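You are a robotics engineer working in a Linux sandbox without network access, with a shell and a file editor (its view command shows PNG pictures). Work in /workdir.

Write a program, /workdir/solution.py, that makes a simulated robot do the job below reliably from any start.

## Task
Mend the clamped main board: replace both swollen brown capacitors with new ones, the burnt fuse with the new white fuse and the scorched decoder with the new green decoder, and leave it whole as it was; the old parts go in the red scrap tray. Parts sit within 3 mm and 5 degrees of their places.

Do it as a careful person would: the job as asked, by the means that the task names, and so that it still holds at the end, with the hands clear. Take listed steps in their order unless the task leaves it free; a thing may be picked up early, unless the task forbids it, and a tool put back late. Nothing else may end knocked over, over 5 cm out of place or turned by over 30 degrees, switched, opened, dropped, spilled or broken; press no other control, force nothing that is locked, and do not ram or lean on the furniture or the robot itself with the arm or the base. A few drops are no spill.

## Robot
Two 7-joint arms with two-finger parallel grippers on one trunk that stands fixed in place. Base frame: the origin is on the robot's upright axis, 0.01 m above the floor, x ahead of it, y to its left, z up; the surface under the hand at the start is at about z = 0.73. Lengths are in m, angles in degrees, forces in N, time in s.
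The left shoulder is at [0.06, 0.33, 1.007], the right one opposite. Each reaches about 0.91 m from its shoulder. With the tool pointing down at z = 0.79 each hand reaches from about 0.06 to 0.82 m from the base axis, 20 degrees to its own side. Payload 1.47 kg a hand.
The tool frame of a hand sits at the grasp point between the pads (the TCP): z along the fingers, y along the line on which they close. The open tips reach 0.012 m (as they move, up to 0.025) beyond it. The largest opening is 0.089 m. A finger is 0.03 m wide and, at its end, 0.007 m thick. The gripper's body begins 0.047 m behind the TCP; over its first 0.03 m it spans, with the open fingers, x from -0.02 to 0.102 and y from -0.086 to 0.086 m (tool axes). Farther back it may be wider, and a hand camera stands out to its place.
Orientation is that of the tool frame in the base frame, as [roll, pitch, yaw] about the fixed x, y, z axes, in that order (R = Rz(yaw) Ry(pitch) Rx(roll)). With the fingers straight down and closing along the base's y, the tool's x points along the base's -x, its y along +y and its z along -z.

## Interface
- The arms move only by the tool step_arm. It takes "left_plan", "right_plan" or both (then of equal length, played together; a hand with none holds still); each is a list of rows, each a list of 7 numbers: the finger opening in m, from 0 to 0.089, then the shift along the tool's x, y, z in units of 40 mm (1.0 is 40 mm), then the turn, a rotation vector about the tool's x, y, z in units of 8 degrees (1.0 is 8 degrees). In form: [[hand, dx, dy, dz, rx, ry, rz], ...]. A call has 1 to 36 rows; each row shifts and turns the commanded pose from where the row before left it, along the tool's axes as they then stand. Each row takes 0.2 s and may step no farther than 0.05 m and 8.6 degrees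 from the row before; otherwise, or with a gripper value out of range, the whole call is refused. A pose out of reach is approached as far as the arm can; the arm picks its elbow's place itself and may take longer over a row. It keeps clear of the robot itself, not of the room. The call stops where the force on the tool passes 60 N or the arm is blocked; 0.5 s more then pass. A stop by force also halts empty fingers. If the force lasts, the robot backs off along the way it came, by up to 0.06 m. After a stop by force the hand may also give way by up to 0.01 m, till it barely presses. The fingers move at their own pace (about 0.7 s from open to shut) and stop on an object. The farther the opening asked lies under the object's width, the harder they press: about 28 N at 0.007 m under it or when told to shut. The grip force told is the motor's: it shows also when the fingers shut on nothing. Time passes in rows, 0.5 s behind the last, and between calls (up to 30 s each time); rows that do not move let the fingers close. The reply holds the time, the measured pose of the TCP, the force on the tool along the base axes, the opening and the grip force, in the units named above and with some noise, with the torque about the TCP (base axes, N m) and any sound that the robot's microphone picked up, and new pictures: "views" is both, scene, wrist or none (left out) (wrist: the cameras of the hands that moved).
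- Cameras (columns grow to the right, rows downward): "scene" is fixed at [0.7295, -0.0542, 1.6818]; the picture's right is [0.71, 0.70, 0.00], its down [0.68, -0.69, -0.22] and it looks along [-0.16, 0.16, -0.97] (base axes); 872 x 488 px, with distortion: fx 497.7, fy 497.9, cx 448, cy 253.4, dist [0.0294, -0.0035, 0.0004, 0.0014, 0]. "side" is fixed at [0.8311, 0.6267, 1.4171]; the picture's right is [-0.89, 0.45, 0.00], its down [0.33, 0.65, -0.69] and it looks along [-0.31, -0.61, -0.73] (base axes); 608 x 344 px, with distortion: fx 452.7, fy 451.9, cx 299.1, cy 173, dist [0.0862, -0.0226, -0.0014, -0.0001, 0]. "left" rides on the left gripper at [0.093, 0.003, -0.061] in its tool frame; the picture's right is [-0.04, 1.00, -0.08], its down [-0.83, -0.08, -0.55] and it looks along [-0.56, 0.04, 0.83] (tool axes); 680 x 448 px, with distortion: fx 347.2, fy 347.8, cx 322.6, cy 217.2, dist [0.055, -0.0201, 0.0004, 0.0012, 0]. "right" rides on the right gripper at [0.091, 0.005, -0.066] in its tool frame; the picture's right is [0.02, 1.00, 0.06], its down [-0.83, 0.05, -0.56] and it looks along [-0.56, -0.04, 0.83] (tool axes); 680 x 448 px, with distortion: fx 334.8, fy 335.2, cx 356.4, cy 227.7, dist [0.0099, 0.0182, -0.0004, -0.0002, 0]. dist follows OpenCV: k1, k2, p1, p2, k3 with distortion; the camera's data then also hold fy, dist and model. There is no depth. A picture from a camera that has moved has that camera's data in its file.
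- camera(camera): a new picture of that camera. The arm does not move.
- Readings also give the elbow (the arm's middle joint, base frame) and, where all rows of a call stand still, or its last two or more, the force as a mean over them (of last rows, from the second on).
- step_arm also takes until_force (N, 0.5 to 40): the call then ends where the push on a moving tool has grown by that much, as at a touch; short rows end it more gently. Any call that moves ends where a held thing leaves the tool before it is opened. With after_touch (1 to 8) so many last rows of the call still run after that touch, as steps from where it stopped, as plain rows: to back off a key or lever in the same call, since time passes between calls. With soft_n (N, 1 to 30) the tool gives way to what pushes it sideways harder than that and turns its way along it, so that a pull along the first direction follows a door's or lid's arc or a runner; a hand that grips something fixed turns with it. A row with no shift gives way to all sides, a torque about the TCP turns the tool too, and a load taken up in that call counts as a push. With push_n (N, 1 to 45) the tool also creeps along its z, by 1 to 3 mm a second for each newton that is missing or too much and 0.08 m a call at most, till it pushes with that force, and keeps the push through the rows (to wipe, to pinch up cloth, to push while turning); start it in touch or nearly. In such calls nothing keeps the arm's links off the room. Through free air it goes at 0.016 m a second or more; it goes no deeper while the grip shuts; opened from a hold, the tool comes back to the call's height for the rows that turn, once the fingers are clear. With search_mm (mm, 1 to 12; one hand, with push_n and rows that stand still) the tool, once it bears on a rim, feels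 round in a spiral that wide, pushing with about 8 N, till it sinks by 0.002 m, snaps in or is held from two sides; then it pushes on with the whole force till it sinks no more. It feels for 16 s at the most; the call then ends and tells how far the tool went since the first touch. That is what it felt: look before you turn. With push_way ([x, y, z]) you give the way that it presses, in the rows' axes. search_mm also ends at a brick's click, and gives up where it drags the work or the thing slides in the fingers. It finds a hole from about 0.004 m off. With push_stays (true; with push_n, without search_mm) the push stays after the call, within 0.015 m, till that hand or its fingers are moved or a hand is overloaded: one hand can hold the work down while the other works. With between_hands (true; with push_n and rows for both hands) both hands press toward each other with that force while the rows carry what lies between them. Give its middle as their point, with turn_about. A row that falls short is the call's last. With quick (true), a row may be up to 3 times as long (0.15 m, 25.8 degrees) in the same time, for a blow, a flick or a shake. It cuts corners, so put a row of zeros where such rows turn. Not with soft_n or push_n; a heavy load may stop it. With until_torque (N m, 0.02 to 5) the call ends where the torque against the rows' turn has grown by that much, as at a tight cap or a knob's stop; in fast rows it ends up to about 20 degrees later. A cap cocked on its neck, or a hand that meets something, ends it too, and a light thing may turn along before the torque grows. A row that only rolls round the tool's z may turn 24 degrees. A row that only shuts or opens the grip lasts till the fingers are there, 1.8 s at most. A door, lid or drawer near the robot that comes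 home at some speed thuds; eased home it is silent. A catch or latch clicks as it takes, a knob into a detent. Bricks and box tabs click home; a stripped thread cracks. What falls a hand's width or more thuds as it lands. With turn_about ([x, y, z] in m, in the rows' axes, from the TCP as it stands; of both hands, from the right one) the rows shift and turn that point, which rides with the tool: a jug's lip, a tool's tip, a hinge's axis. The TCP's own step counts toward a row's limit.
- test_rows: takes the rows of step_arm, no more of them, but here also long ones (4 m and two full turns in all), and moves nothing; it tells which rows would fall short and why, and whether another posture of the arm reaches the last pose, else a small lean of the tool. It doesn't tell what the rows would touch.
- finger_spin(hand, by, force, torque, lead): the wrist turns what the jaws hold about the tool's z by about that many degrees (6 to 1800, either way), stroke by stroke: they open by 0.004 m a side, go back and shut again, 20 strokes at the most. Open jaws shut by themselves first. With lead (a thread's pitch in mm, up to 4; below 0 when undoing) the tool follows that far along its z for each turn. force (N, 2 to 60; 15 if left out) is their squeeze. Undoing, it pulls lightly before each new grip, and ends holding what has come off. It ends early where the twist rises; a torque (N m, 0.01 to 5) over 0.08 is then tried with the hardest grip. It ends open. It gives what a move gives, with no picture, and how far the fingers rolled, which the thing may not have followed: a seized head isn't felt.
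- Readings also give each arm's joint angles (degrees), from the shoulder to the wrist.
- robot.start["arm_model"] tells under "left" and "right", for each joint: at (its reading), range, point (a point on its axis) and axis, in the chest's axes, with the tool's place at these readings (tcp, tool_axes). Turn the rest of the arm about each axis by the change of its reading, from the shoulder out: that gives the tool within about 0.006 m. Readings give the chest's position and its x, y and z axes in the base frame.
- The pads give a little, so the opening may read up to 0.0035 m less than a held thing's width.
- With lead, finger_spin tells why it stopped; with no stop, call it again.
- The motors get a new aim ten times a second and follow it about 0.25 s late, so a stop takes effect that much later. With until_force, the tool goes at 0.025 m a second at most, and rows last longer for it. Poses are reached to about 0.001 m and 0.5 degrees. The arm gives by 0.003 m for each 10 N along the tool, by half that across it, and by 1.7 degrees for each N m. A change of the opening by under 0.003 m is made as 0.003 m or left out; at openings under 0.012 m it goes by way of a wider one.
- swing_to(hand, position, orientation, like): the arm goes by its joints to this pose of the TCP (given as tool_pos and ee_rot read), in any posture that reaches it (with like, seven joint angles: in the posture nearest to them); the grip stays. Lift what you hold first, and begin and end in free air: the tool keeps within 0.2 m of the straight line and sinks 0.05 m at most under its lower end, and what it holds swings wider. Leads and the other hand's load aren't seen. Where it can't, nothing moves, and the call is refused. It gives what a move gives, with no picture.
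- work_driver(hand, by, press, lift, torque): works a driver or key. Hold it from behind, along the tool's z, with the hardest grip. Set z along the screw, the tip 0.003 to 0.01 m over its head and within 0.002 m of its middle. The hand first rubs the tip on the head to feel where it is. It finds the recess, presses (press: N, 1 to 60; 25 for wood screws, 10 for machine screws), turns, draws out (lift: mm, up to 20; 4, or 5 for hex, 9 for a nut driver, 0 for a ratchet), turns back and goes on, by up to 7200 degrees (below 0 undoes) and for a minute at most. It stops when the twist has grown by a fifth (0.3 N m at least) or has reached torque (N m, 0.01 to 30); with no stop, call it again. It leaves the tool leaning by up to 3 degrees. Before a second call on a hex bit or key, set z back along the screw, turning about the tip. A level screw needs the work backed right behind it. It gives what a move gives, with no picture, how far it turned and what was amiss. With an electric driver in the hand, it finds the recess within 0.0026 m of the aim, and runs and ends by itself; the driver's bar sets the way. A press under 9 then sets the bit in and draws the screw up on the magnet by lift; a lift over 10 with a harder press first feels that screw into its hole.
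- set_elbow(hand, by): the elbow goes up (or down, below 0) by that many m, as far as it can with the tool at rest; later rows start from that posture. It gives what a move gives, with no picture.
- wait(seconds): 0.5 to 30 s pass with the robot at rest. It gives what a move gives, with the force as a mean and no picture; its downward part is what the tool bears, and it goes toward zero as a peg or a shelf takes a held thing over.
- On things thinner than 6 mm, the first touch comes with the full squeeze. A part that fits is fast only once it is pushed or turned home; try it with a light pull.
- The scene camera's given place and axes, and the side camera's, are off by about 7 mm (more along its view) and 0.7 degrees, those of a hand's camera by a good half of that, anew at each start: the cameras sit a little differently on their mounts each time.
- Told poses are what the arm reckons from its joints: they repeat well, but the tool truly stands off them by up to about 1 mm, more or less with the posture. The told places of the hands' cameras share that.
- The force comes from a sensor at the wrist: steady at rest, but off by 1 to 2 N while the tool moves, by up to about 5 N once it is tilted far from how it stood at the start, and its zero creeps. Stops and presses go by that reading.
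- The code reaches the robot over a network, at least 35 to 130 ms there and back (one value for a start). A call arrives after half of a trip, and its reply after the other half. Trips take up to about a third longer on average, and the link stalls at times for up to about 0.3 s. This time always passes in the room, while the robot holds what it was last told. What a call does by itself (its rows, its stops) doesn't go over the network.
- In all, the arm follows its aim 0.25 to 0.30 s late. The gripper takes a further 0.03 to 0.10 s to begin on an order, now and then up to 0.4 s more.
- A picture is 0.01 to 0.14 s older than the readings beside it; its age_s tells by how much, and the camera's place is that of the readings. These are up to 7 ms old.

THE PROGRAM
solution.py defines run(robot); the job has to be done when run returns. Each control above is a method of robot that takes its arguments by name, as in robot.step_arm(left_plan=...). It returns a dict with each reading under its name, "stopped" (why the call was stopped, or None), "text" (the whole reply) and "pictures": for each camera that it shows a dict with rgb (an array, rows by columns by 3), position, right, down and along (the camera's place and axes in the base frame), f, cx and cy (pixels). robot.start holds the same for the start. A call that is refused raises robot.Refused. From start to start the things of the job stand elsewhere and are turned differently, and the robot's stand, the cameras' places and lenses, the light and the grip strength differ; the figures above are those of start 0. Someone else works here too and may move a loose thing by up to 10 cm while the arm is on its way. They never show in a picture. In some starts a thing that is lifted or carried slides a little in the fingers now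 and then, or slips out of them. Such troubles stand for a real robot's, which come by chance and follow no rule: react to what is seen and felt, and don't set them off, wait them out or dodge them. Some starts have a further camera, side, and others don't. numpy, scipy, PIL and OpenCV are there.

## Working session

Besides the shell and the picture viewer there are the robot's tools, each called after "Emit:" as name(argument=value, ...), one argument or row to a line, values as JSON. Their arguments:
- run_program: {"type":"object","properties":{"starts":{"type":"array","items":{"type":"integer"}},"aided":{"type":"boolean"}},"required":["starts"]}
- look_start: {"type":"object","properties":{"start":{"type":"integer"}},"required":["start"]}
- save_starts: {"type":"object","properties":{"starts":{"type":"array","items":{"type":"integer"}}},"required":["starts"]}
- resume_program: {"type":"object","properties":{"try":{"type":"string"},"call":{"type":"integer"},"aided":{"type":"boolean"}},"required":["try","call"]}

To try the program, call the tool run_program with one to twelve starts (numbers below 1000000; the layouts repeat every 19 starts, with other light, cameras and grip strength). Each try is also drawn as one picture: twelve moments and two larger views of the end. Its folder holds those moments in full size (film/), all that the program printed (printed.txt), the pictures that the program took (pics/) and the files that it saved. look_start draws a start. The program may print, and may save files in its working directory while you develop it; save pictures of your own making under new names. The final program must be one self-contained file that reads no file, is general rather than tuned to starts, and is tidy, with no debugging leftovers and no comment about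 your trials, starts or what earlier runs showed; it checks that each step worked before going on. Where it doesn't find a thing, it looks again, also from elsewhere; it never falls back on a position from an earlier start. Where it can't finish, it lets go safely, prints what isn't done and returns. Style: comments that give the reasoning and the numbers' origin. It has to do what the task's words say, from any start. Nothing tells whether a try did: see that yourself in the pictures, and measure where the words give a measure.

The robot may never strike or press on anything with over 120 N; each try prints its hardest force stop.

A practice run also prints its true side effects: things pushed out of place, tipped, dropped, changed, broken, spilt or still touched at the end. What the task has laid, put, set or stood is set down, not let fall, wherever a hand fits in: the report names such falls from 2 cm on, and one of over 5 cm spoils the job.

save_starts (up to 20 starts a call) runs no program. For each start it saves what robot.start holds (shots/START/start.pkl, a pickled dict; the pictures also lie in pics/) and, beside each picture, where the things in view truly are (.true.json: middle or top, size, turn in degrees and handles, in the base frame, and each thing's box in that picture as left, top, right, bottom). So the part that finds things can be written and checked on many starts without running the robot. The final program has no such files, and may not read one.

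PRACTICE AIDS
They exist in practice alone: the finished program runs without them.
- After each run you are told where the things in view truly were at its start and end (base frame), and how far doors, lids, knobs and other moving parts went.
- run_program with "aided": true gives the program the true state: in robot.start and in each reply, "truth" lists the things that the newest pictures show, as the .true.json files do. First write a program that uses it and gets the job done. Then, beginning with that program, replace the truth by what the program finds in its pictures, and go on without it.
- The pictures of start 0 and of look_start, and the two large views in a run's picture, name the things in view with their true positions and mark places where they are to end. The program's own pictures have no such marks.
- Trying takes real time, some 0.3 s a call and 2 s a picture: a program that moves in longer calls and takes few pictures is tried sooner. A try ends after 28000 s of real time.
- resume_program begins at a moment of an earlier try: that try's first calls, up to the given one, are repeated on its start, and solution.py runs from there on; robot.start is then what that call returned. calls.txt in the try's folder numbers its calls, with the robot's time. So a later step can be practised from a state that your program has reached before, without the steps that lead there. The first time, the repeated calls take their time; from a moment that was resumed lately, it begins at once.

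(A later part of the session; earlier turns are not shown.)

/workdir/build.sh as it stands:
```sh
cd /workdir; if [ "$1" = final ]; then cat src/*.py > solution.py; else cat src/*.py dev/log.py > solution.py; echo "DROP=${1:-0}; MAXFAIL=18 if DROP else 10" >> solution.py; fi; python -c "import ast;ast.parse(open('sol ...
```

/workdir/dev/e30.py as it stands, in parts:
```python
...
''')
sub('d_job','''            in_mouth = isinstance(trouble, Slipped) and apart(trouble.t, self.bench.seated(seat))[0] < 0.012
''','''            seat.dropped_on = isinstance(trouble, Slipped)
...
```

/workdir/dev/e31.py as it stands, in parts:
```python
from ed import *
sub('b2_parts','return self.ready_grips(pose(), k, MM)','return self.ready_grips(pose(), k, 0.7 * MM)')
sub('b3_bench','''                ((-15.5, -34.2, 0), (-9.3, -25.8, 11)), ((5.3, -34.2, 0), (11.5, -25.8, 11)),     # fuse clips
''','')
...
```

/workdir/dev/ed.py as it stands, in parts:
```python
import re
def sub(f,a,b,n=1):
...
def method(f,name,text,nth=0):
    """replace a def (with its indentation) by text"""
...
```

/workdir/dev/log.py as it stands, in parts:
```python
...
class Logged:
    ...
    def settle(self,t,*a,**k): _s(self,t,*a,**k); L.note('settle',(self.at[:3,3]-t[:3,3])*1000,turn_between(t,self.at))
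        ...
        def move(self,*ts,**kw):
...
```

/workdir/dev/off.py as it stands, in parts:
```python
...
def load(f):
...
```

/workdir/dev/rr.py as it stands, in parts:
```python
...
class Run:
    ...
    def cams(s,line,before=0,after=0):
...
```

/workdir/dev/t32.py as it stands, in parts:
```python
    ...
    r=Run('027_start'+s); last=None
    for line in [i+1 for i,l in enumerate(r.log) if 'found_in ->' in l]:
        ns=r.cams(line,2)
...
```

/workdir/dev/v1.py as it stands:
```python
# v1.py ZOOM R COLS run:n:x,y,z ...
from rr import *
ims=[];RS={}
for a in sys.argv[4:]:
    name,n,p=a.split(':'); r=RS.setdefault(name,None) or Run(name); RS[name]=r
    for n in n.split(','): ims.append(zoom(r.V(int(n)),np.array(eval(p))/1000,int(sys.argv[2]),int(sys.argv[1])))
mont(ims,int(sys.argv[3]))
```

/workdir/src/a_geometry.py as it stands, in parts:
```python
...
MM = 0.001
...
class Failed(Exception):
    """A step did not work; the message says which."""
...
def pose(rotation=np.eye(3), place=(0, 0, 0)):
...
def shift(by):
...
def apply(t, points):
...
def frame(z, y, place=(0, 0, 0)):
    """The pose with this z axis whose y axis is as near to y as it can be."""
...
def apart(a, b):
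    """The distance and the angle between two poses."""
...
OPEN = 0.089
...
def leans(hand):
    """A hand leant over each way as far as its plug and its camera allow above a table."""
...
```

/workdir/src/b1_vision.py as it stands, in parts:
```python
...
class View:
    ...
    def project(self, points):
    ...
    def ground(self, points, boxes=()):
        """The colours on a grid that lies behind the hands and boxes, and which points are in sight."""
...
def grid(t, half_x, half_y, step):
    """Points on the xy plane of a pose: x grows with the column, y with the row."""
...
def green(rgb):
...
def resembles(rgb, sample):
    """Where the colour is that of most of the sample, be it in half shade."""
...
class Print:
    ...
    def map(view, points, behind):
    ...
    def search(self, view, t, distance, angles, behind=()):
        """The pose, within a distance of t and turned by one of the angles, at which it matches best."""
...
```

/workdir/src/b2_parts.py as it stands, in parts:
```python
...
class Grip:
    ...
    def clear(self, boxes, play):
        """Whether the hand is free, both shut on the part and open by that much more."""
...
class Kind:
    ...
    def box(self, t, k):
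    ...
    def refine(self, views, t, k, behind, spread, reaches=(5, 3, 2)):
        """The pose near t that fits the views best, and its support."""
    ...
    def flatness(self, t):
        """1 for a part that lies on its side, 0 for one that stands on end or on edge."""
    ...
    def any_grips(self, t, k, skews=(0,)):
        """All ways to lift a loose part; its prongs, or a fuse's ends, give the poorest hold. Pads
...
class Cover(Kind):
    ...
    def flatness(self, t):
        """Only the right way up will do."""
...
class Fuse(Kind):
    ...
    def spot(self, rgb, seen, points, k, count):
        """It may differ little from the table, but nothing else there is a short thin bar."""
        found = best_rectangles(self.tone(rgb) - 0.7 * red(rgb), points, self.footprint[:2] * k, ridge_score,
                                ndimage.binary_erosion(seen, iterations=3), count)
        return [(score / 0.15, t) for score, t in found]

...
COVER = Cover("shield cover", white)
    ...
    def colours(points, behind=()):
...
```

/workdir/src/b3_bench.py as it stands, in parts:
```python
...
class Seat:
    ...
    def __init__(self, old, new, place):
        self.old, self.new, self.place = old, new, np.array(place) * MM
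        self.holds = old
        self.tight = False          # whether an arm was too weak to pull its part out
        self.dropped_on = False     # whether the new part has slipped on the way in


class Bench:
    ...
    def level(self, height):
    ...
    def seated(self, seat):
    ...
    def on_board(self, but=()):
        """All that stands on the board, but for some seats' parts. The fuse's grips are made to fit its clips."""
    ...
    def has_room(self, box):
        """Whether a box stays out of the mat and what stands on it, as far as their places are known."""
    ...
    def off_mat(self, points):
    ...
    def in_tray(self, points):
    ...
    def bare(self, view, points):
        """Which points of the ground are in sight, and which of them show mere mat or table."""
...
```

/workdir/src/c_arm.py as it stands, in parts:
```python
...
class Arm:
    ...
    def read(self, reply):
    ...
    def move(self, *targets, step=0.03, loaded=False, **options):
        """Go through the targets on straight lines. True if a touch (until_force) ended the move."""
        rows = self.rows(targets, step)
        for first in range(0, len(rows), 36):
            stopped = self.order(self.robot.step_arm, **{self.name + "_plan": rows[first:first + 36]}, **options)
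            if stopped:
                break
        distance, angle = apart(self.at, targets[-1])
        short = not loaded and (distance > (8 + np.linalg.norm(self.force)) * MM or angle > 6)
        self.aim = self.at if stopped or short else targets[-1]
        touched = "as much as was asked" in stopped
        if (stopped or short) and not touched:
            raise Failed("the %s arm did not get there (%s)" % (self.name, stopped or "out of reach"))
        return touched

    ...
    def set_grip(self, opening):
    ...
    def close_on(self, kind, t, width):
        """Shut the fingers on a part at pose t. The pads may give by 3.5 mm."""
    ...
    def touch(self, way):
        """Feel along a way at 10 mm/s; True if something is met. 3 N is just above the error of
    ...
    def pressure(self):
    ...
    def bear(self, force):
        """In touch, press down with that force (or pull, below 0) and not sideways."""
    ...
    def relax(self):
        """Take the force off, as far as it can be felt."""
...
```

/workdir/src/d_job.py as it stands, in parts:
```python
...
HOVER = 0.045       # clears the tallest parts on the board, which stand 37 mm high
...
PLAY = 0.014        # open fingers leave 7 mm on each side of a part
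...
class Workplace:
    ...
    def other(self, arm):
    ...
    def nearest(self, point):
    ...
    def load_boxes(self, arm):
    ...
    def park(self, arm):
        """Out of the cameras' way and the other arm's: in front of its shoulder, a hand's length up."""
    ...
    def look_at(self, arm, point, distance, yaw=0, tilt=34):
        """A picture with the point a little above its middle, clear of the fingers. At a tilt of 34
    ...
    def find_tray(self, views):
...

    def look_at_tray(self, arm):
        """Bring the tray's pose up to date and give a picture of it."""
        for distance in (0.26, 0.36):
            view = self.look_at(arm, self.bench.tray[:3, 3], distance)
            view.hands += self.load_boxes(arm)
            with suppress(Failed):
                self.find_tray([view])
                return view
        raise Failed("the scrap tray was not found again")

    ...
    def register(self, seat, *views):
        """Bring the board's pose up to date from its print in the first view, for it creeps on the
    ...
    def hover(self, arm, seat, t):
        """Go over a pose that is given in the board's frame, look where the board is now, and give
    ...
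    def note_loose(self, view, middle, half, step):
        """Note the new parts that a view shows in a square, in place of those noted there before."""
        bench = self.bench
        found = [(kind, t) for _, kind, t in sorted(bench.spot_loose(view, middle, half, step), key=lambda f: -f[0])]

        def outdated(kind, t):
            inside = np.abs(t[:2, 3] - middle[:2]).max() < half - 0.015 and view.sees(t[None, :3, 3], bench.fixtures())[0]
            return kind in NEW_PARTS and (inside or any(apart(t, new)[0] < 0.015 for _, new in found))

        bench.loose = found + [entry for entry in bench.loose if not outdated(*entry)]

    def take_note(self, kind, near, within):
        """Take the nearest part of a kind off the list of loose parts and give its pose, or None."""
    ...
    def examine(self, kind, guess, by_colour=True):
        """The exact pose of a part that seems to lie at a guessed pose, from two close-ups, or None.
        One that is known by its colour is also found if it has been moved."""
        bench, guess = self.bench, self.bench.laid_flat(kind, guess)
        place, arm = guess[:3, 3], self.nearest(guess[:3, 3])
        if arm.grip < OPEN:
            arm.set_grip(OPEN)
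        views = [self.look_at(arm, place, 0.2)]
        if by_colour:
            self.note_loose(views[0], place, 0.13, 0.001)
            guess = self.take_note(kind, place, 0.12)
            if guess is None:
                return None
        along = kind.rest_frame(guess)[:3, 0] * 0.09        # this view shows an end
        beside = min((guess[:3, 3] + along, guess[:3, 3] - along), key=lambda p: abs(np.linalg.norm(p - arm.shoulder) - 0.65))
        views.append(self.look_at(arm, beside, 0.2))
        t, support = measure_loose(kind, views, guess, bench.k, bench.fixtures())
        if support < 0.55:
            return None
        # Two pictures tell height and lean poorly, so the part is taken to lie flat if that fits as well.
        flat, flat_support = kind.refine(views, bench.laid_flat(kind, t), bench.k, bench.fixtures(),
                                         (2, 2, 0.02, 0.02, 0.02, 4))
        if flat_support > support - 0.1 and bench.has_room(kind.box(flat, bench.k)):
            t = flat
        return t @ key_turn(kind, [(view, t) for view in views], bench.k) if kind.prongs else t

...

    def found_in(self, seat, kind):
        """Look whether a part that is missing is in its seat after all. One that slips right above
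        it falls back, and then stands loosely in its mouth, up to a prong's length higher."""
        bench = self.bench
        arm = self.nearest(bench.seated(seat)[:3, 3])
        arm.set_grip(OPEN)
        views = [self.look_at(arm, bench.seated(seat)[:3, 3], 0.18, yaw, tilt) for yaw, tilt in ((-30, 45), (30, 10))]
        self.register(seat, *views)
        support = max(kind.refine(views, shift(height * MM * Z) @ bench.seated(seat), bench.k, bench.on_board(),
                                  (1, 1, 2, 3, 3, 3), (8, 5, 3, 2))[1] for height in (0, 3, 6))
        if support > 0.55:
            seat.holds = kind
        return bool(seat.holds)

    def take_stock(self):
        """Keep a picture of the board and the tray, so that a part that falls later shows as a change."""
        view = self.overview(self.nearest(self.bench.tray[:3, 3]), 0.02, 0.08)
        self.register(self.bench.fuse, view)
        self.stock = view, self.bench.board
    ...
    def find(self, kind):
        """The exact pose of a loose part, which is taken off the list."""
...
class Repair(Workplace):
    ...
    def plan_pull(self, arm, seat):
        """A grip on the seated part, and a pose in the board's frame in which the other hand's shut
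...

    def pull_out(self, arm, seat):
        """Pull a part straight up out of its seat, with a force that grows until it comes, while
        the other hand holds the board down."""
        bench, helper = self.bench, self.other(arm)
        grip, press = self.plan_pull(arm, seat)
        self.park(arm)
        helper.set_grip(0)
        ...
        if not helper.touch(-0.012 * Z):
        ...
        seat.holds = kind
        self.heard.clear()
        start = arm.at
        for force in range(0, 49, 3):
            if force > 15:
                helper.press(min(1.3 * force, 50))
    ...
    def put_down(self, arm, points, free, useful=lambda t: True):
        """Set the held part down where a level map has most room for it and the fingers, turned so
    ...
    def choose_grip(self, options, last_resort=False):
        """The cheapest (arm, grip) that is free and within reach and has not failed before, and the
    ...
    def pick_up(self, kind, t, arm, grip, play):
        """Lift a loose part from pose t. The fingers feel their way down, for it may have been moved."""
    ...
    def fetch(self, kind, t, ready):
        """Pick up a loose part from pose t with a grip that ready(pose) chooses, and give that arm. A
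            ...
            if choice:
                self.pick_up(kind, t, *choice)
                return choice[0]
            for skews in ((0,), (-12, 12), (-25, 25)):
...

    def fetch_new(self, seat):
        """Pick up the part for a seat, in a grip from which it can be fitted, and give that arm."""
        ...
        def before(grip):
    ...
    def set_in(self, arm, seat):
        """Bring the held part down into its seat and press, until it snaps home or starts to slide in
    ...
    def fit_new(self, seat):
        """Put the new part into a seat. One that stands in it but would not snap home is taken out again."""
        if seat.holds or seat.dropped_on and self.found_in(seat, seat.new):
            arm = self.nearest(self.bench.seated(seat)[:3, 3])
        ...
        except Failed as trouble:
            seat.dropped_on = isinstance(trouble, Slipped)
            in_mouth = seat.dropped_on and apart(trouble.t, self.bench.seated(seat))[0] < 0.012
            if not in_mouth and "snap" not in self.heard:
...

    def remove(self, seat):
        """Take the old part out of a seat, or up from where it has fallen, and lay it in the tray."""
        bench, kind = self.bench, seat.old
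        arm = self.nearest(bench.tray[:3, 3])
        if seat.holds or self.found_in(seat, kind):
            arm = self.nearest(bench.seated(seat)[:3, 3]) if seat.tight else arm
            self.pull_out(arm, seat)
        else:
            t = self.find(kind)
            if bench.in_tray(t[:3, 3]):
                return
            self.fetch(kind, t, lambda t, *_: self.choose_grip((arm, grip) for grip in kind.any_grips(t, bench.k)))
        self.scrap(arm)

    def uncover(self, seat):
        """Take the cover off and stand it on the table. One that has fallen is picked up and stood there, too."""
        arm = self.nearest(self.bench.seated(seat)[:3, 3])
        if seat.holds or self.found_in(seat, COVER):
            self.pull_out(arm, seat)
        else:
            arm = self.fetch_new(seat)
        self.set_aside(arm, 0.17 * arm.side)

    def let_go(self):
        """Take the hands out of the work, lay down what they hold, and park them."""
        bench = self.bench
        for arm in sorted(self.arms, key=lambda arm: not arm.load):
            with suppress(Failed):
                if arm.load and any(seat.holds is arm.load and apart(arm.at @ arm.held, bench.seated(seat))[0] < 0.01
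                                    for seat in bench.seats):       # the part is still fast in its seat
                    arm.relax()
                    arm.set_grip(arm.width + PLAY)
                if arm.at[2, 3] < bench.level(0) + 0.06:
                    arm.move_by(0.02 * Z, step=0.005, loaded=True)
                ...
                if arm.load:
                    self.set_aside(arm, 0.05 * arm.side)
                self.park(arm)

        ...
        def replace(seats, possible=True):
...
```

```bash
cd /workdir/dev; python v1.py 2 150 3 027_start109:248,255,316,376:720,75,748 $(python - <<'E'
from rr import *
r=Run('026_start107')
i=[i+1 for i,l in enumerate(r.log) if 'missed the new fuse' in l][0]
print('026_start107:%s:745,-330,745'%','.join(map(str,r.cams(i,3)[::2])))
E
); cd ..; grep -n -B22 "missed the new fuse" runs/026_start107/log.txt | grep "#" | grep -v measure_loose | cut -c1-170
```

```text
645-#   fit examine [-0.3 0.9 -0.0 0.0 -0.0 -3.7] 0.57
646-# examine -> T([745.2 -305.5 749.1] [0.0 -0.0 43.0]) 2.6s
647-# choose_grip -> (right Grip(T([761.7 -289.8 771.3] [180.0 -0.0 43.0]) 5.6 c1.1) 0.005) 2.4s
648-# >> pick_up (new fuse T([745.2 -305.5 749.1] [0.0 -0.0 43.0]) right Grip(T([761.7 -289.8 771.3] [180.0 -0.0 43.0]) 5.6 c1.1) 0.005)
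654-#   fit pick_up [0.6 -0.1 -0.2 -0.0 0.0 -1.9] 0.40
659-# settle [-0.3 0.8 0.5] [0.0 0.1 -0.1]
665:# FAILED in pick_up the right hand missed the new fuse
```

View /workdir/pics/m.png

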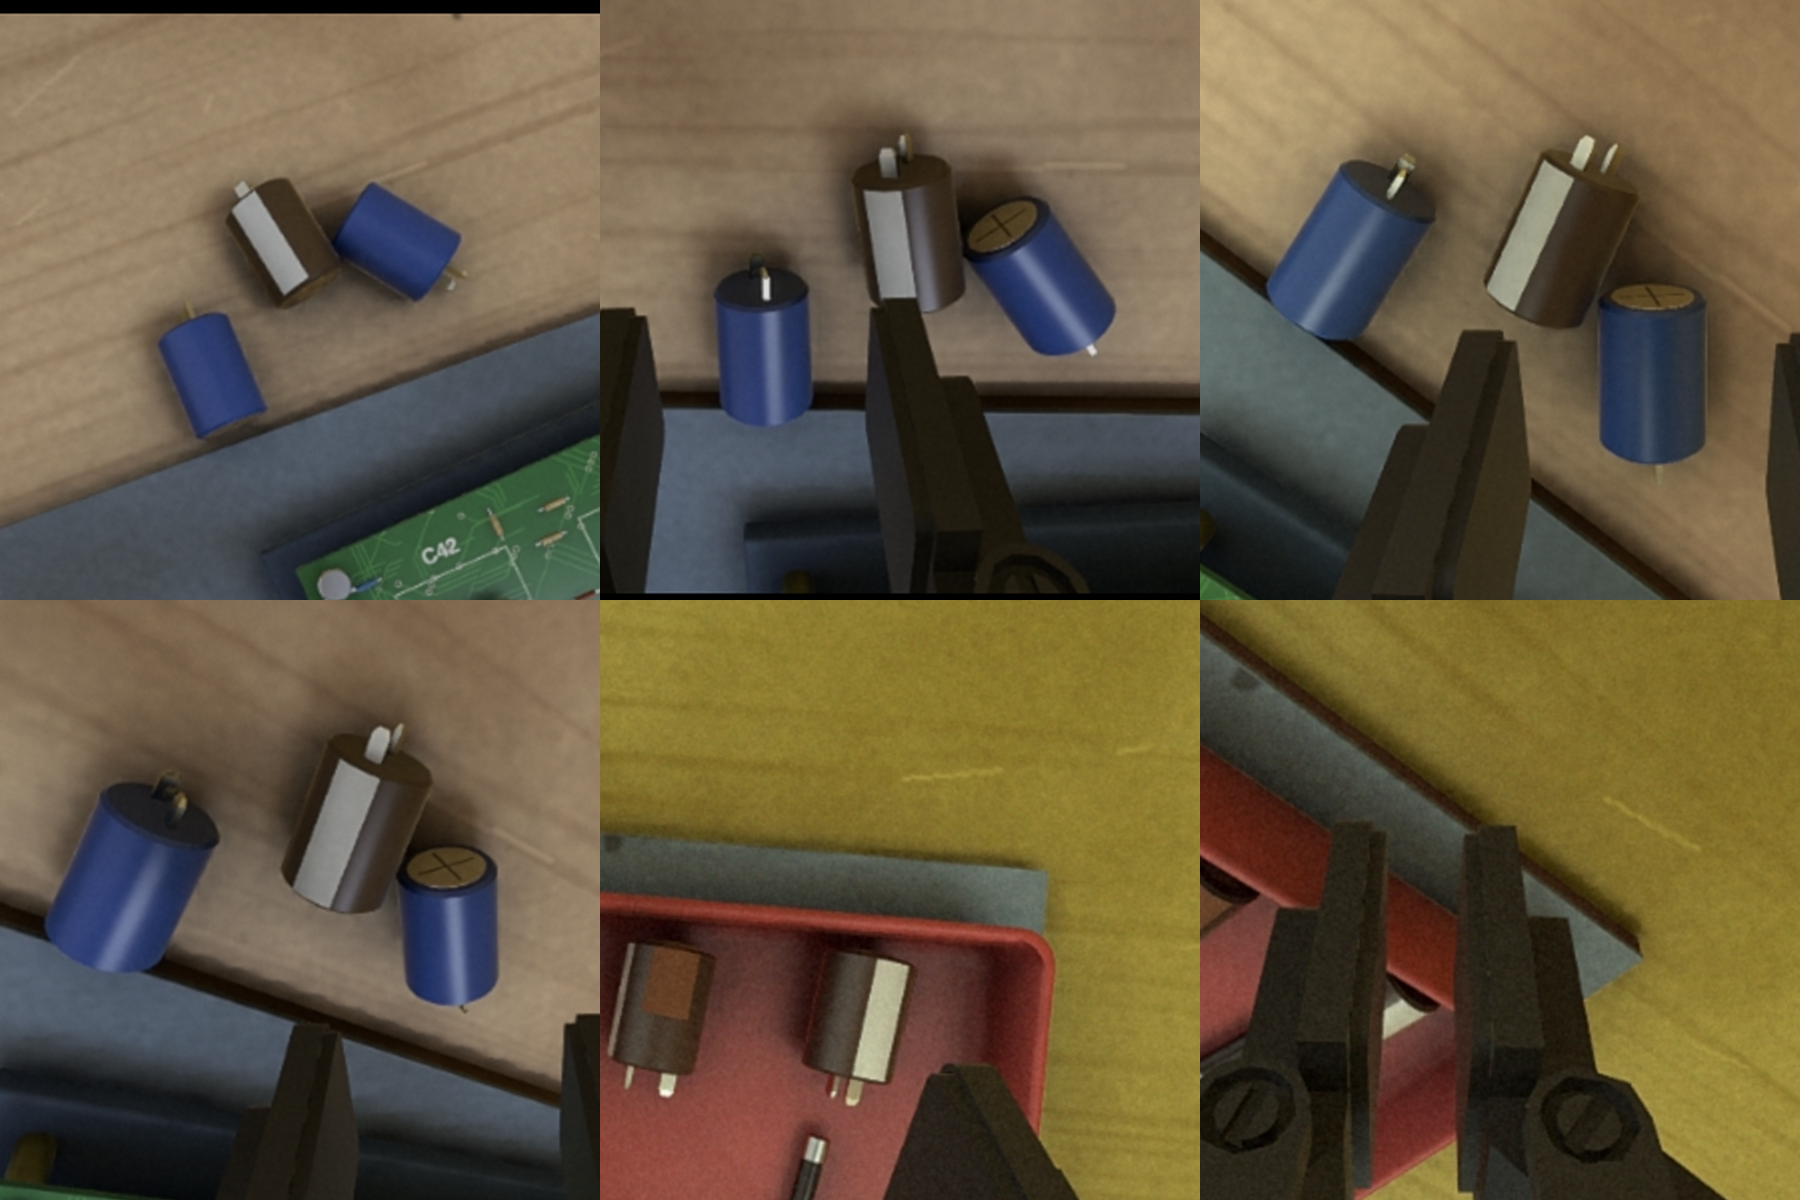

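```bash
cd /workdir; cat > dev/t34.py <<'E'
import re,glob,numpy as np
res={}
for d in sorted(glob.glob('/workdir/runs/02[0167]_*')):
    L=open(d+'/log.txt').read().split('\n'); cur=None; sup=[]
    for i,l in enumerate(L):
        m=re.search(r'>> (remove|fit_new|uncover) \(seat:(\w+)',l)
        if m: cur=m[1]+m[2]
        if 'fit measure_loose' in l: sup.append(float(l.split()[-1]))
        if 'examine ->' in l:
            if sup:
                nxt=next((x for x in L[i+1:] if 'FAILED' in x or 'DROP' in x or re.search('>> (set_|hand|scrap)|examine ->',x)),'')
                ok='None' not in l and ('>>' in nxt or 'DROP' in nxt)
                res.setdefault((cur,ok),[]).append('%.2f%s'%(max(sup),'*' if len(sup)>1 else ''))
            sup=[]
for k,v in sorted(res.items()): print(k,*sorted(v))
E
python dev/t34.py; W=170 ./lg 027_start108 640 712 a | grep -v "fit register\|choose_grip\| sw \|let_go\|measure_held"; W=170 ./lg 027_start108 1185 1213 a | grep -v "fit register\|choose_grip\| sw \|let_go"; W=170 ./lg 027_start105 1240 1265 a | grep -v "fit register\|choose_grip\|let_go"
```

```text
('fit_newcapacitor', False) 0.98 0.98 1.00 1.00 1.00 1.00 1.00 1.00 1.00*
('fit_newcapacitor', True) 0.78* 0.81 0.85 0.85 0.90 0.92 0.94 0.95 0.95 0.95 0.95 0.95 0.95 0.96 0.96 0.96 0.96 0.96 0.96 0.97 0.97 0.97* 0.98 0.98 1.00 1.00 1.00 1.00 1.00 1.00 1.00 1.00 1.00 1.00 1.00 1.00 1.00 1.00 1.00 1.00 1.00 1.00 1.00 1.00 1.00 1.00 1.00 1.00 1.00 1.00 1.00 1.00 1.00 1.00 1.00 1.00 1.00 1.00 1.00 1.00 1.00 1.00 1.00 1.00 1.00 1.00 1.00 1.00 1.00 1.00 1.00 1.00 1.00 1.00 1.00 1.00 1.00 1.00 1.00 1.00 1.00 1.00 1.00 1.00 1.00 1.00 1.00 1.00 1.00 1.00 1.00 1.00 1.00 1.00 1.00 1.00 1.00 1.00 1.00 1.00* 1.00*
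('fit_newcover', False) 0.57* 0.58* 0.60* 0.61* 0.63*
('fit_newdecoder', False) 1.00 1.00
('fit_newdecoder', True) 0.89 0.95 0.96* 1.00 1.00 1.00 1.00 1.00 1.00 1.00 1.00 1.00 1.00 1.00 1.00 1.00 1.00 1.00 1.00 1.00 1.00 1.00 1.00 1.00 1.00 1.00
('fit_newfuse', False) 0.09* 0.10* 0.17* 0.20* 0.24* 0.27* 0.28* 0.30* 0.31* 0.33* 0.36* 0.39* 0.40* 0.41* 0.42* 0.42* 0.43* 0.46* 0.48* 0.52* 0.54* 0.57* 0.61* 0.64* 0.68* 0.70* 0.73* 0.73* 0.73* 0.76 0.77* 0.80* 0.80* 0.83* 0.84 0.84 0.86 0.88 0.90 0.91 0.91 0.92* 0.93
('fit_newfuse', True) 0.57* 0.76* 0.76* 0.79 0.80 0.82 0.84 0.84 0.85 0.85 0.86 0.86 0.87 0.87 0.87 0.87 0.87 0.87 0.87 0.88 0.89 0.91 0.91 0.91 0.91 0.92 0.93 0.93 0.93 0.94 0.94 0.94 0.94 0.96 0.97 0.97 0.97 0.97 0.98 1.00 1.00 1.00 1.00
('removecapacitor', False) 0.56* 0.77*
('removecapacitor', True) 0.60* 0.68* 0.70* 0.72* 0.83* 0.84 1.00 1.00
('removedecoder', False) 0.66* 0.77* 0.94*
('removefuse', False) 0.15* 0.27* 0.27* 0.65* 0.71* 0.77* 0.83
('removefuse', True) 0.79 0.86
('uncovercover', False) 0.02* 0.31* 0.34* 0.37* 0.41* 0.59* 0.64* 0.66* 0.68*
('uncovercover', True) 0.78* 0.96*
640:428 700.5 st L 12 [617.6 38.3 831.1] F [0.4 0.1 -0.2] w 21.3 
641:# settle [0.1 -0.4 -0.4] [-0.1 0 -0.1]
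642:429 701.3 st R 1 [349.7 -380.2 970.4] F [-0.4 -1 -0.6] w 88.5 
644:431 704.6 st R 2 [492.7 -75.2 866.6] F [0 -0.9 -0.7] w 88.5 
645:432 camera left
646:433 camera right
649:# register T([596 -29 770.4] [0 0 -84]) 1.2840
651:# sight held T([0.5 -0.1 27.2] [-178 1 58]) off T([0.2 0.4 11.5] [2 -1 3])
652:434 708.6 st L 12 [618.1 38.5 829.4] F [0.5 0 -0.3] w 21.3 
653:# settle [-0.2 0.3 0.1] [0.1 0.1 -0.2]
654:435 710.1 st L 7 until_=3 [618.5 38.2 825.9] F [0.6 0.6 0.5] w 21.3 TOUCH 
655:436 710.9 st L 1 [618.3 38.2 826] F [2.2 0.2 1.6] w 21.3 
656:437 711.7 st L 1 [618.4 38.2 825.4] F [0.1 1.1 4.6] w 21.3 
657:438 714.9 st L 13 [618.6 38 825] F [0.4 0.9 3.7] w 21.3 
658:439 715.7 st L 1 [618.4 38.2 824.8] F [1.2 0.2 5.5] w 21.3 
659:440 716.5 st L 1 [618.4 38.2 824.6] F [1.1 0.4 6.7] w 21.3 
660:441 717.4 st L 1 [618.5 38.2 824.5] F [0.4 0.9 8.2] w 21.3 
661:442 718.2 st L 1 [618.4 38.3 824.3] F [0.5 0.4 10.3] w 21.3 
662:443 719 st L 1 [618.4 38.4 824.1] F [-0.2 0.7 11.8] w 21.3 
663:444 722.2 st L 13 [618.3 38.5 823.9] F [0.1 0.3 12.2] w 21.3 
664:445 723 st L 1 [618.1 38.5 823.9] F [0.5 0.5 13] w 21.3 
665:446 723.9 st L 1 [618.3 38.5 823.7] F [-0.2 1 15.3] w 21.3 
666:447 724.7 st L 1 [618.5 38.2 822.2] F [1.8 0.6 14.3] w 21.3 
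667:448 725.5 st L 1 [618 38.6 821.5] F [0.7 0.1 16.6] w 21.3 
668:449 726.3 st L 1 [618.2 38.3 820.8] F [0.7 1.2 17] w 21.3 
669:450 727.1 st L 1 [618.3 38.4 819.4] F [0.4 0.7 17.7] w 21.3 
670:451 727.9 st L 1 [617.5 38.8 818.1] F [0.5 0.2 17.6] w 21.3 
671:452 728.8 st L 1 [618.2 38.4 818] F [-1.7 1.6 6.5] w 21.3 
672:453 729.6 st L 1 [618.4 38.3 818] F [-2 1.1 2.8] w 21.3 
673:454 730.5 st L 1 [618.3 38.4 818] F [-1.1 0.5 -0.6] w 21.3 
674:455 camera left
675:456 camera right
678:# register T([595.9 -29 770.4] [0 0 -84]) 1.2840
681:# sight held T([0 -0.1 23] [-179 1 57]) off T([-0.1 0.1 2.6] [0 0 1])
682:457 732.4 st L 1 [618.3 38.7 818.2] F [-2.4 0.8 -0.9] w 21.3 
683:458 733.4 st L 1 [619.8 38.6 819] F [0.5 0 -0.2] w 35 
684:459 734.7 st L 3 [619.8 38.9 849.1] F [0.3 0.6 -0.2] w 35 
685:# >> press_home (left seat:capacitor)
686:460 735.9 st L 1 [619.8 38.8 849.2] F [0.3 0.5 -0.2] w 0 
687:461 738.9 st L 12 [618.8 38.6 843] F [0.5 0.3 0.3] w 0 
688:462 741.9 st L 12 [618.5 38.7 842.6] F [0.6 0.2 0.3] w 0 
689:463 744.9 st L 12 [618.6 38.3 842] F [0.4 0.3 -0.1] w 0 
690:464 748 st L 12 [617.1 38.7 841.3] F [0.4 0.5 0] w 0 
691:# settle [-0.7 0.3 -0.3] [0.1 0.1 0.1]
692:465 749.8 st L 8 until_=3 [617.4 38.5 834.7] F [0.6 0.4 0.6] w 0 TOUCH 
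693:466 750.6 st L 1 [617.5 38.5 834.7] F [-0.3 1.2 3.2] w 0 
694:467 751.5 st L 1 [617.3 38.4 834.7] F [0.3 0.5 3.7] w 0 
695:468 752.4 st L 1 [617.7 38.5 834.8] F [-1.2 0.9 7.1] w 0 
696:469 753.2 st L 1 [617.4 38.4 834.7] F [-1.2 1.3 8.5] w 0 
697:470 754 st L 1 [617 38.5 834.6] F [-1 0.1 10.1] w 0 
698:471 754.8 st L 1 [617 38.5 834.6] F [-1.3 0.6 11.8] w 0 
699:472 755.6 st L 1 [617.2 38.6 834.6] F [-2.7 1.4 14.5] w 0 
700:473 756.4 st L 1 [617 38.6 834.5] F [-2.4 1.7 17.1] w 0 
701:474 757.3 st L 1 [617 38.5 834.4] F [-3.1 1.9 18.4] w 0 
702:475 758.1 st L 1 [616.9 38.6 833.9] F [-2.4 1.1 20.2] w 0 
703:476 758.9 st L 1 [616.9 38.6 833.7] F [-2.5 1.2 21.6] w 0 
704:477 760 st L 1 [616.2 38.6 831.2] F [0 0.2 1.3] w 0 the force on the tool passed its limit at 60 N (the readings are from after the stop) snap
705:# FAILED in press_home the left arm did not get there ( the force on the tool passed its limit at 60 N (the readings are from after the stop); the commanded pose is n
707:478 761.3 st L 2 [616.7 37.9 859.9] F [0.6 0.3 -0.2] w 0 
710:# >> fit_(seat:capacitor)
711:# plan_pull -> (Grip(T([-7.3 4.2 23.2] [180 20 150]) 21.2 c0.8) T([-32.7 -15.4 24.2] [-150 0 90])) 2.1s
712:481 769.1 st R 1 [349.5 -379.9 970.3] F [-0.3 -0.5 -1] w 0 
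1185:# FAILED in examine a place could not be viewed
1186:781 1244.1 st L 1 [350 380 969.8] F [0.6 0.5 -0.3] w 88.9 
1188:783 1247.3 st L 2 [487.9 227.7 850.1] F [0.6 0.3 -0.4] w 88.9 
1189:784 camera left
1190:# spot_loose -> ((1.49 decoder T([534.2 146.4 749.6] [90 0 60])) (2.46 fuse T([560.2 215.4 748.7] [0 0 10])) (0.402 fuse T([483.2 150.4 740.8] [0 0 100]))) 0.9s
1191:785 1249.7 st L 3 [557.8 239.2 835.5] F [0.4 0.1 -0.1] w 88.9 
1192:786 camera left
1193:# fit measure_loose [2 0.5 -0.3 1.6 0.1 5.3] 0.84
1194:# fit examine [0 0 0 0 0 0] 0.89
1195:# examine -> T([562.3 215.9 748.7] [0 0 15]) 1.3s
1197:# >> pick_up (fuse T([562.3 215.9 748.7] [0 0 15]) right Grip(T([557.1 214.4 774.9] [180 -40 15]) 5.8 c2.5) 0.014)
1198:787 1251.3 st R 1 [350 -379.6 970.1] F [-0.4 -0.5 -1.7] w 19.4 
1199:788 1252.5 st L 2 [557.6 239.6 853.7] F [0.6 0.1 -0.5] w 88.9 
1202:791 1258.7 st R 3 [557 214.7 820.6] F [-0.2 -0.7 -1.4] w 19.4 
1203:792 camera right
1204:# fit pick_up [0.6 0.3 -0.3 0 0 0.1] 0.98
1205:793 1262.2 st R 14 [557.8 214.6 784.7] F [-0.1 -0.5 -1.5] w 19.4 
1206:# settle [0.1 -0.1 0.3] [-0.2 0.1 0.2]
1207:794 1264 st R 6 until_=3 [557.6 214 776.6] F [-0.3 -0.7 -1.5] w 19.8 TOUCH 
1208:795 1264.8 st R 1 [557.8 214.3 777.1] F [-0.3 -0.8 -1.7] w 19.8 
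1209:796 1265.7 st R 1 [557.8 214.3 777.1] F [-0.1 -0.8 -1.2] w 19.8 
1210:797 1266.9 st R 1 [557.4 214.8 777.3] F [-0.3 -0.4 -1] w 0 
1211:798 1267.9 st R 1 [556.4 215.9 779.4] F [-1.9 -0.1 1.1] w 20.1 
1212:# FAILED in pick_up the right hand missed the fuse
1240:755 1277.7 st R 2 [686.9 -51.6 855.7] F [0.2 0.2 -0.5] w 54.4 
1241:756 camera right
1243:# register T([664.1 1.3 771.6] [0 0 -86]) 1.2909
1244:757 1281.7 st R 15 [685.5 -51.8 811.2] F [0.4 0.1 -0.4] w 54.4 
1245:758 1284.7 st R 12 [685.9 -51.7 811] F [0.4 0.1 -0.5] w 54.4 
1246:759 1287.7 st R 12 [685.2 -51.9 810.4] F [0.3 0.2 -0.4] w 54.4 
1247:# settle [0.1 0.2 -0.1] [0.1 -0.1 0]
1248:760 1289.3 st R 1 [684.7 -52 810.5] F [0.5 0.2 -0.4] w 40.9 
1249:761 1290.1 st R 1 [684.7 -51.9 810.5] F [0.2 0.2 -0.4] w 40.9 
1250:762 1291 st R 1 [685.4 -51.7 812.2] F [0.2 0.4 -0.4] w 40.9 
1251:763 1291.8 st R 1 [687.8 -50.9 815.8] F [0.5 0.2 -1] w 40.9 
1252:764 1293.6 st R 6 [684.3 -52.7 855.5] F [0.3 0.5 -0.7] w 40.9 
1253:765 1294.5 st L 1 [664.5 8.3 796.9] F [-5.2 3.7 5.7] w 0 
1254:766 1295.3 st L 1 [664.6 8.4 796.8] F [-2.8 1.8 2.6] w 0 
1255:767 1296.1 st L 1 [664.6 8.6 796.9] F [-2.3 1.6 1.6] w 0 
1256:768 1296.9 st L 1 [664.3 9.2 797.2] F [-1.9 1.7 0] w 0 
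1257:769 1298.8 st L 4 [664.2 8.5 860.3] F [-1.4 0.5 -1.1] w 0 
1258:770 1301.2 sw L 0 [349.4 380 969.9] F [-1.1 0.9 -1.1] w 0 [-9 -35 0 148 0 67 -9] 
1259:# >> set_aside (right -0.17)
1260:771 1302.5 st R 2 [684.7 -52.6 875.4] F [0.2 0.2 -0.8] w 40.9 
1261:772 1305.2 sw R 0 [403.2 -181.2 980.9] F [0.3 -0.3 -0.6] w 40.9 [53 -40 -27 154 -30 42 26] 
1262:773 camera right
1263:774 1307.3 sw R 0 [481.8 -195.3 912.3] F [0.8 0.1 -6.7] w 0 [29 5 -14 118 7 66 28] stopped (right hand): the held thing left the tool thud
1264:# FAILED in put_down the shield cover has slipped away
1265:# Traceback (most recent call last):
```

```bash
cd /workdir; grep -oh "passed its limit at [0-9]* N" runs/*/log.txt | sort | uniq -c; cd dev; cat > t35.py <<'E'
import pickle,glob,re,numpy as np
for d in sorted(glob.glob('/workdir/runs/0[12]*_*')):
    try: rec=pickle.load(open(d+'/rec.pkl','rb'))[1]; L=open(d+'/log.txt').read().split('\n')
    except Exception: continue
    ps=[s['bench']['tray'][:2,3] for n,s in sorted(rec.items()) if s['bench'].get('tray') is not None]
    o=[]
    for i,l in enumerate(L):
        m=re.search(r'>> pick_up \((new|burnt) fuse.*Grip\(T\(\[\S+ \S+ (\S+)\]',l)
        if m:
            x=next((x for x in L[i:i+25] if 'until_' in x),None)
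            if x: o.append('%.1f%s'%(float(re.search(r'\[\S+ \S+ (\S+)\] F',x)[1])-float(m[2]),'T'*('TOUCH' in x)))
    if ps: print(d.split('/')[-1].replace('_start','/'),'%.0f'%(np.ptp(ps,axis=0).max()*1000),*o,end=' | ')
E
python t35.py;  python v1.py 4 70 3 027_start108:784,786,792:562,216,748
```

```text
      4 passed its limit at 60 N
014/1 2 | 014/2 3 0.9T -0.1T | 014/3 1 0.4T | 014/5 1 0.0T | 014/6 7 1.1T | 014/8 2 1.1T 1.2T 1.1T | 015/3 1 | 015/5 2 | 016/10 1 0.1T | 016/11 2 0.5T | 016/12 0 | 016/9 1 | 020/13 3 0.3T 0.2T | 020/14 1 -0.4T | 020/15 1 0.5T | 020/16 1 -0.7T -0.3T | 020/17 1 -1.2T | 020/18 2 3.9T 3.9T 3.9T -0.3T -0.2T | 021/1 1 0.3T -1.2T 0.3T | 021/2 2 -0.5 | 021/3 1 0.3T 0.1T 3.9T -1.8 0.6T | 021/5 1 0.3T 0.0T 0.9T 0.1T 1.1T 0.7T 0.9T 0.8T 0.9T 0.8T 1.0T 0.8T 1.0T | 024/3 0 | 025/3 0 | 026/100 1 -0.1 | 026/101 1 0.7T | 026/102 1 -0.9T -0.3T | 026/103 1 -0.3T | 026/104 1 0.9T | 026/105 2 3.5T 1.1T | 026/106 2 -1.3T | 026/107 1 0.8T -0.9 | 027/105 2 1.5T 8.3T 9.7T 10.2T | 027/106 1 6.0T -1.4 -1.3T | 027/108 2 1.7T -1.1 8.9T | 027/109 1 6.6T 12.9T 0.3T -0.1T -0.4T | 
```

View /workdir/pics/m.png

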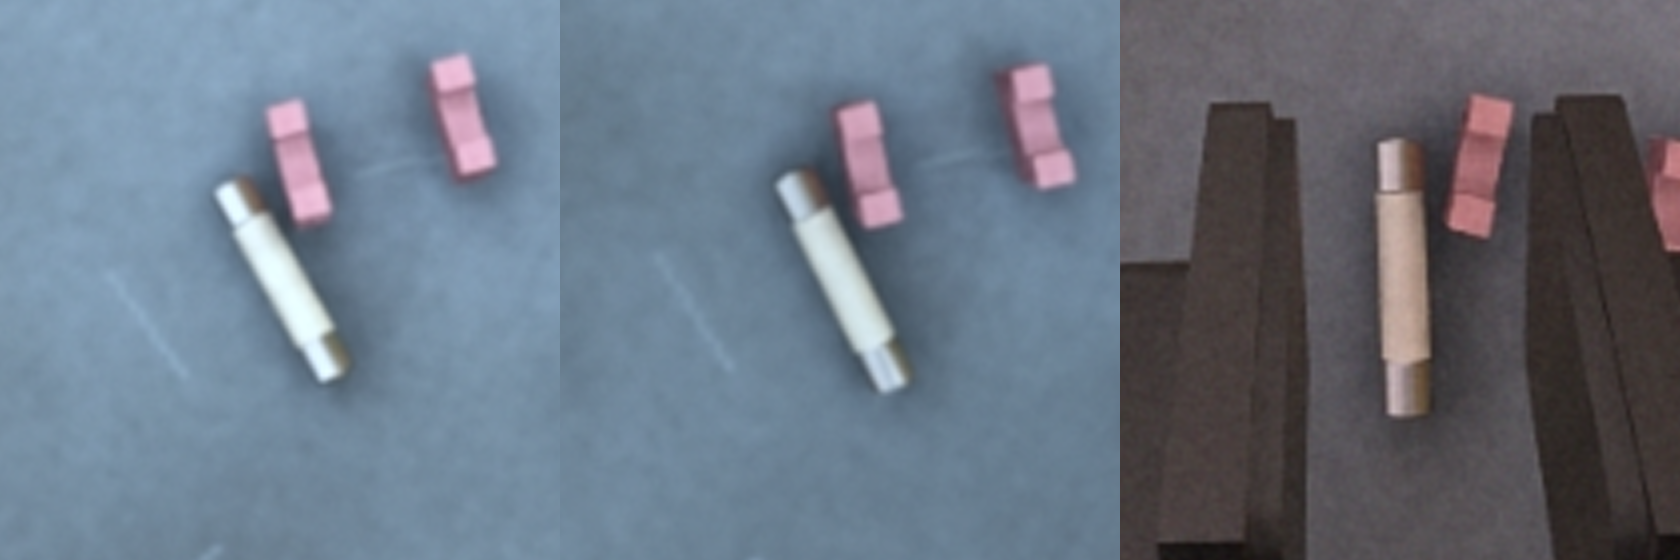

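```bash
cd /workdir/dev; cat > e32.py <<'E'
from ed import *
sub('b3_bench','''        self.tight = False          # whether an arm was too weak to pull its part out
        self.dropped_on = False     # whether the new part has slipped on the way in
''','''        self.tight = False      # whether an arm was too weak to pull its part out
        self.tried = False      # whether a new part has been brought to it before
''')
method('d_job','found_in','''
    def found_in(self, seat, kind):
        """Look whether a part that is missing is in its seat after all. One that slips right above
        it falls back, and then stands loosely in its mouth, up to a prong's length higher. The
        board's print has edges all over, so the part's top must also hide the board's green."""
        bench = self.bench
        arm = self.nearest(bench.seated(seat)[:3, 3])
        arm.set_grip(OPEN)
        views = [self.look_at(arm, bench.seated(seat)[:3, 3], 0.18, yaw, tilt) for yaw, tilt in ((-30, 45), (30, 10))]
        self.register(seat, *views)
        t, support = max((kind.refine(views, shift(height * MM * Z) @ bench.seated(seat), bench.k, bench.on_board(),
                                      (1, 1, 2, 3, 3, 3), (8, 5, 3, 2)) for height in (0, 3, 6)), key=lambda found: found[1])
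        top = apply(t, grid(shift((kind.size[2] / 2 - 2 * MM) * Z), *kind.size[:2] / 2 - 1.5 * MM, 0.5 * MM) * bench.k)
        greenness = np.mean([green(view.colours(view.project(top))) > 0.5 for view in views])
        if support > 0.55 and abs(greenness - (kind.tone is green)) < 0.3:
            seat.holds = kind
        return bool(seat.holds)
''')
method('d_job','pull_out','''
    def hold_down(self, helper, seat, press):
        """Press the board onto the mat with a hand's shut fingers, from a pose in the board's frame."""
        helper.set_grip(0)
        if helper.move(shift(6 * MM * Z) @ self.hover(helper, seat, press), until_force=4):
            raise Failed("something lies on the board")
        if not helper.touch(-0.012 * Z):
            raise Failed("the board was not felt")
        for force in (12, 20):
            helper.bear(force)

    def pull_out(self, arm, seat):
        """Pull a part straight up out of its seat, with a force that grows until it comes, while the
        other hand holds the board down. At full stretch an arm lifts little more than its payload;
        when its force lags by three steps, it wiggles the part once, and then gives up."""
        bench, helper = self.bench, self.other(arm)
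        grip, press = self.plan_pull(arm, seat)
        self.park(arm)
        self.hold_down(helper, seat, press)
        arm.set_grip(grip.width + PLAY)
        arm.settle(self.hover(arm, seat, shift(seat.place * bench.k) @ grip.t))
        kind, seat.holds = seat.holds, None         # after a mishap from here on, only a look can tell
        arm.close_on(kind, bench.seated(seat), grip.width)
        self.heard.clear()
        start = arm.at

        def loose():
            return "pop" in self.heard or arm.at[2, 3] > start[2, 3] + 5 * MM

        for force in range(0, 49, 3):
            if force > 15:
                helper.press(min(1.3 * force, 50))
            arm.bear(-force)
            if loose() or -arm.pressure() < force - 9:
                break
        for last_resort in (arm.wiggle, arm.relax):
            if not loose():
                last_resort()
        if not loose():
            arm.set_grip(grip.width + PLAY)
            helper.relax()
            seat.holds, seat.tight = kind, True
            raise Failed("the %s did not come out" % kind.name)
        arm.move(pose(start, [*start[:2, 3], arm.aim[2, 3]]), shift(HOVER * Z) @ start, step=0.008)
        helper.relax()
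        self.park(helper)
''')
sub('c_arm','''        """Go through the targets on straight lines. True if a touch (until_force) ended the move."""''',
'''        """Go through the targets on straight lines. True if a touch (until_force) ended the move. One
        that is loaded, that is in touch, may fall short or be stopped: the next begins where it ended."""''')
sub('c_arm','''        short = not loaded and (distance > (8 + np.linalg.norm(self.force)) * MM or angle > 6)
        self.aim = self.at if stopped or short else targets[-1]
        touched = "as much as was asked" in stopped
        if (stopped or short) and not touched:''','''        short = not loaded and (distance > (8 + np.linalg.norm(self.force)) * MM or angle > 6)
        self.aim = self.at if stopped or short else targets[-1]
        touched = "as much as was asked" in stopped
        if (stopped or short) and not touched and not loaded:''')
method('d_job','look_at_tray','''
    def look_at_tray(self):
        """Bring the tray's pose up to date. Gives a level map of its floor, and where that is free."""
        bench = self.bench
        for distance in (0.26, 0.36):
            view = self.look_at(self.nearest(bench.tray[:3, 3]), bench.tray[:3, 3], distance)
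            with suppress(Failed):
                self.find_tray([view])
                points = grid(bench.tray @ shift(3 * MM * Z), *bench.tray_size[:2] - 6 * MM, 0.003)
                rgb, seen = view.ground(points)
                return points, ndimage.binary_closing(np.pad(resembles(rgb, rgb[seen]) & seen, 2, "edge"))[2:-2, 2:-2]
        raise Failed("the scrap tray was not found again")

    def look_at_table(self, arm, sideways=0.05):
        """Gives a level map of the table in front of the mat, where both arms reach easily, and where it is free."""
        bench = self.bench
        line = np.linspace(0.35 * X, 0.48 * X, 14) + [0, sideways * arm.side, bench.level(bench.TABLE_TOP)]
        middle = line[np.abs(bench.off_mat(line) - 0.07).argmin()]
        view = self.look_at(arm, middle, 0.28)
        view.hands += self.load_boxes(arm)
        points = grid(shift(middle), 0.08, 0.14, 0.004)
        return points, ndimage.binary_closing(bench.bare(view, points)[1]) & (bench.off_mat(points) > 0)
''')
method('d_job','scrap','')
method('d_job','set_aside','''
    def set_aside(self, arm, table, useful=lambda t: True):
        """Lay the held part on the table. If it did not lie flat, it is leant over to settle on another face."""
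        if arm.load.flatness(arm.level @ arm.held) < 0.7:
            arm.level = max(leans(arm.level), key=lambda t: arm.load.flatness(t @ arm.held))
        self.put_down(arm, *table, useful)
''')
sub('d_job','''            self.pick_up(kind, t, *choice)
            self.set_aside(choice[0], 0.05 * choice[0].side, lambda''','''            table = self.look_at_table(choice[0])
            self.pick_up(kind, t, *choice)
            self.set_aside(choice[0], table, lambda''')
sub('d_job','seat.dropped_on and self.found_in','seat.tried and self.found_in')
sub('d_job','''        self.heard.clear()
        try:
            self.set_in(arm, seat)''','''        self.heard.clear()
        seat.tried = True
        try:
            self.set_in(arm, seat)''')
sub('d_job','''            seat.dropped_on = isinstance(trouble, Slipped)
            in_mouth = seat.dropped_on and apart''','''            in_mouth = isinstance(trouble, Slipped) and apart''')
method('d_job','remove','''
    def remove(self, seat):
        """Take the old part out of a seat, or up from where it has fallen, and lay it in the tray.
        Room for a part is always sought before it is taken, so that it can be carried low and straight."""
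        bench, kind = self.bench, seat.old
        arm = self.nearest(bench.tray[:3, 3])
        t = None if seat.holds or self.found_in(seat, kind) else self.find(kind)
        floor = self.look_at_tray()
        if seat.holds:
            arm = self.nearest(bench.seated(seat)[:3, 3]) if seat.tight else arm
            self.pull_out(arm, seat)
        elif bench.in_tray(t[:3, 3]):
            return
        else:
            self.fetch(kind, t, lambda t, *_: self.choose_grip((arm, grip) for grip in kind.any_grips(t, bench.k)))
        t = self.put_down(arm, *floor)
        self.look_at_tray()
        if not bench.in_tray(t[:3, 3]):
            raise Failed("the %s has missed the tray" % kind.name)
        self.take_note(kind, t[:3, 3], 0.012)
''')
method('d_job','uncover','''
    def uncover(self, seat):
        """Take the cover off and stand it on the table. One that has fallen is picked up and stood there, too."""
        if seat.holds or self.found_in(seat, COVER):
            arm = self.nearest(self.bench.seated(seat)[:3, 3])
            table = self.look_at_table(arm, 0.17)
            self.pull_out(arm, seat)
        else:
            table = self.look_at_table(self.arms[1], 0)
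            arm = self.fetch_new(seat)
        self.set_aside(arm, table)
''')
sub('d_job','''                if arm.load and any(seat.holds is arm.load and apart(arm.at @ arm.held, bench.seated(seat))[0] < 0.01
                                    for seat in bench.seats):       # the part is still fast in its seat
                    arm.relax()
                    arm.set_grip(arm.width + PLAY)
''','')
sub('d_job','self.set_aside(arm, 0.05 * arm.side)','self.set_aside(arm, self.look_at_table(arm))')
sub('d_job','''        if flat_support > support - 0.1 and bench.has_room(kind.box(flat, bench.k)):''','''        if flat_support > support - 0.1 and (t[2, 3] < flat[2, 3] or bench.has_room(kind.box(flat, bench.k))):''')
sub('d_job','''        if support < 0.55:
            return None
        # Two''','''        if support < (0.65 if by_colour else 0.55):
            return None
        # Two''')
sub('b2_parts','return [(score / 0.15, t) for score, t in found]','return [(score / 0.3, t) for score, t in found]')
sub('d_job','''        """Note the new parts that a view shows in a square, in place of those noted there before."""''','''        """Note the new parts that a view shows in a square, in place of those noted there before. A
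        part that is not spotted again is struck off only if it should be in the middle of the view."""''')
sub('d_job','''            inside = np.abs(t[:2, 3] - middle[:2]).max() < half - 0.015 and''','''            inside = np.abs(t[:2, 3] - middle[:2]).max() < half / 2 and''')
sub('d_job','''        bench.loose = found + [entry for entry in bench.loose if not outdated(*entry)]''','''        bench.loose = found + [entry for entry in bench.loose if not outdated(*entry)]''')
E
python e32.py; cd ..; sh build.sh 100; for f in runs/021_start{1,2,3,5} runs/020_start15; do echo == $f; grep -n -E "camera|cover|examine" $f/log.txt | awk -F'[: ]' '/DROP shield|cover has slipped/{p=1} p' | grep -E -B2 "examine ->|spot_fallen" | grep -v "fit \|^--" | sed -E 's/^[0-9]+:([0-9]+) camera (.).*/\1\2/; s/\.0\b//g; s/ [0-9.]+s$//; s/# examine//' | tr '\n' ' ' | cut -c1-900; echo; done
```

```text
== runs/021_start1
620r 995: -> T([590.4 -145.7 791.5] [2 2 -89]) 642r 1066: -> T([590 -147.1 794.7] [0 5 -88]) 667r 1140: -> T([590.8 -147.2 791.7] [2 2 -89]) 690r 1212: -> T([591 -146.3 804.6] [-131 89 136]) 719r 1309: -> T([595 -149.5 801.6] [23 -6 83]) 741r 1380: -> T([595.1 -147.8 800.8] [-33 -3 -180]) 763r 1451: -> T([593.6 -149.4 796.5] [95 2 -86]) 784r 1521: -> T([595.6 -149.7 802.9] [-2 -19 6]) 807r 1593: -> T([598.4 -148.3 803.2] [-5 -22 85]) 

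== runs/021_start2
608r 977: -> T([636.9 -254.8 754.8] [91 -5 -36]) 616l 992: -> T([559 149.7 741.5] [90 0 -177]) 643l 1030: -> T([480.2 52.4 741.5] [90 -0 -178]) 660r 664l 1065: -> None 668l 1073: -> T([473.7 29.2 741.5] [90 0 -165]) 686l 1102: -> T([519.7 -14.3 741.5] [90 0 -163]) 

== runs/021_start3
841r 843r 1351: -> None 853r 855r 1406: -> None 885r 887r 1489: -> None 897r 899r 1544: -> None 939r 1603: -> T([416.3 -7.5 760.8] [0 -0 18]) 974l 1680: -> T([423.1 29.1 771.9] [59 87 95]) 1066r 1835: -> T([656.6 -269.8 758.5] [-90 0 -17]) 1073r 1849: -> T([506.3 -44.9 755.4] [90 0 0]) 1100r 1887: -> T([420.4 -53.4 747.4] [90 -0 -0]) 1124l 1927: -> T([431 18.6 747.4] [90 -0 -40]) 

== runs/021_start5
936r 939r 1516: -> None 1042r 1714: -> T([638.7 -215.5 755.7] [-85 3 -84]) 

== runs/020_start15
```

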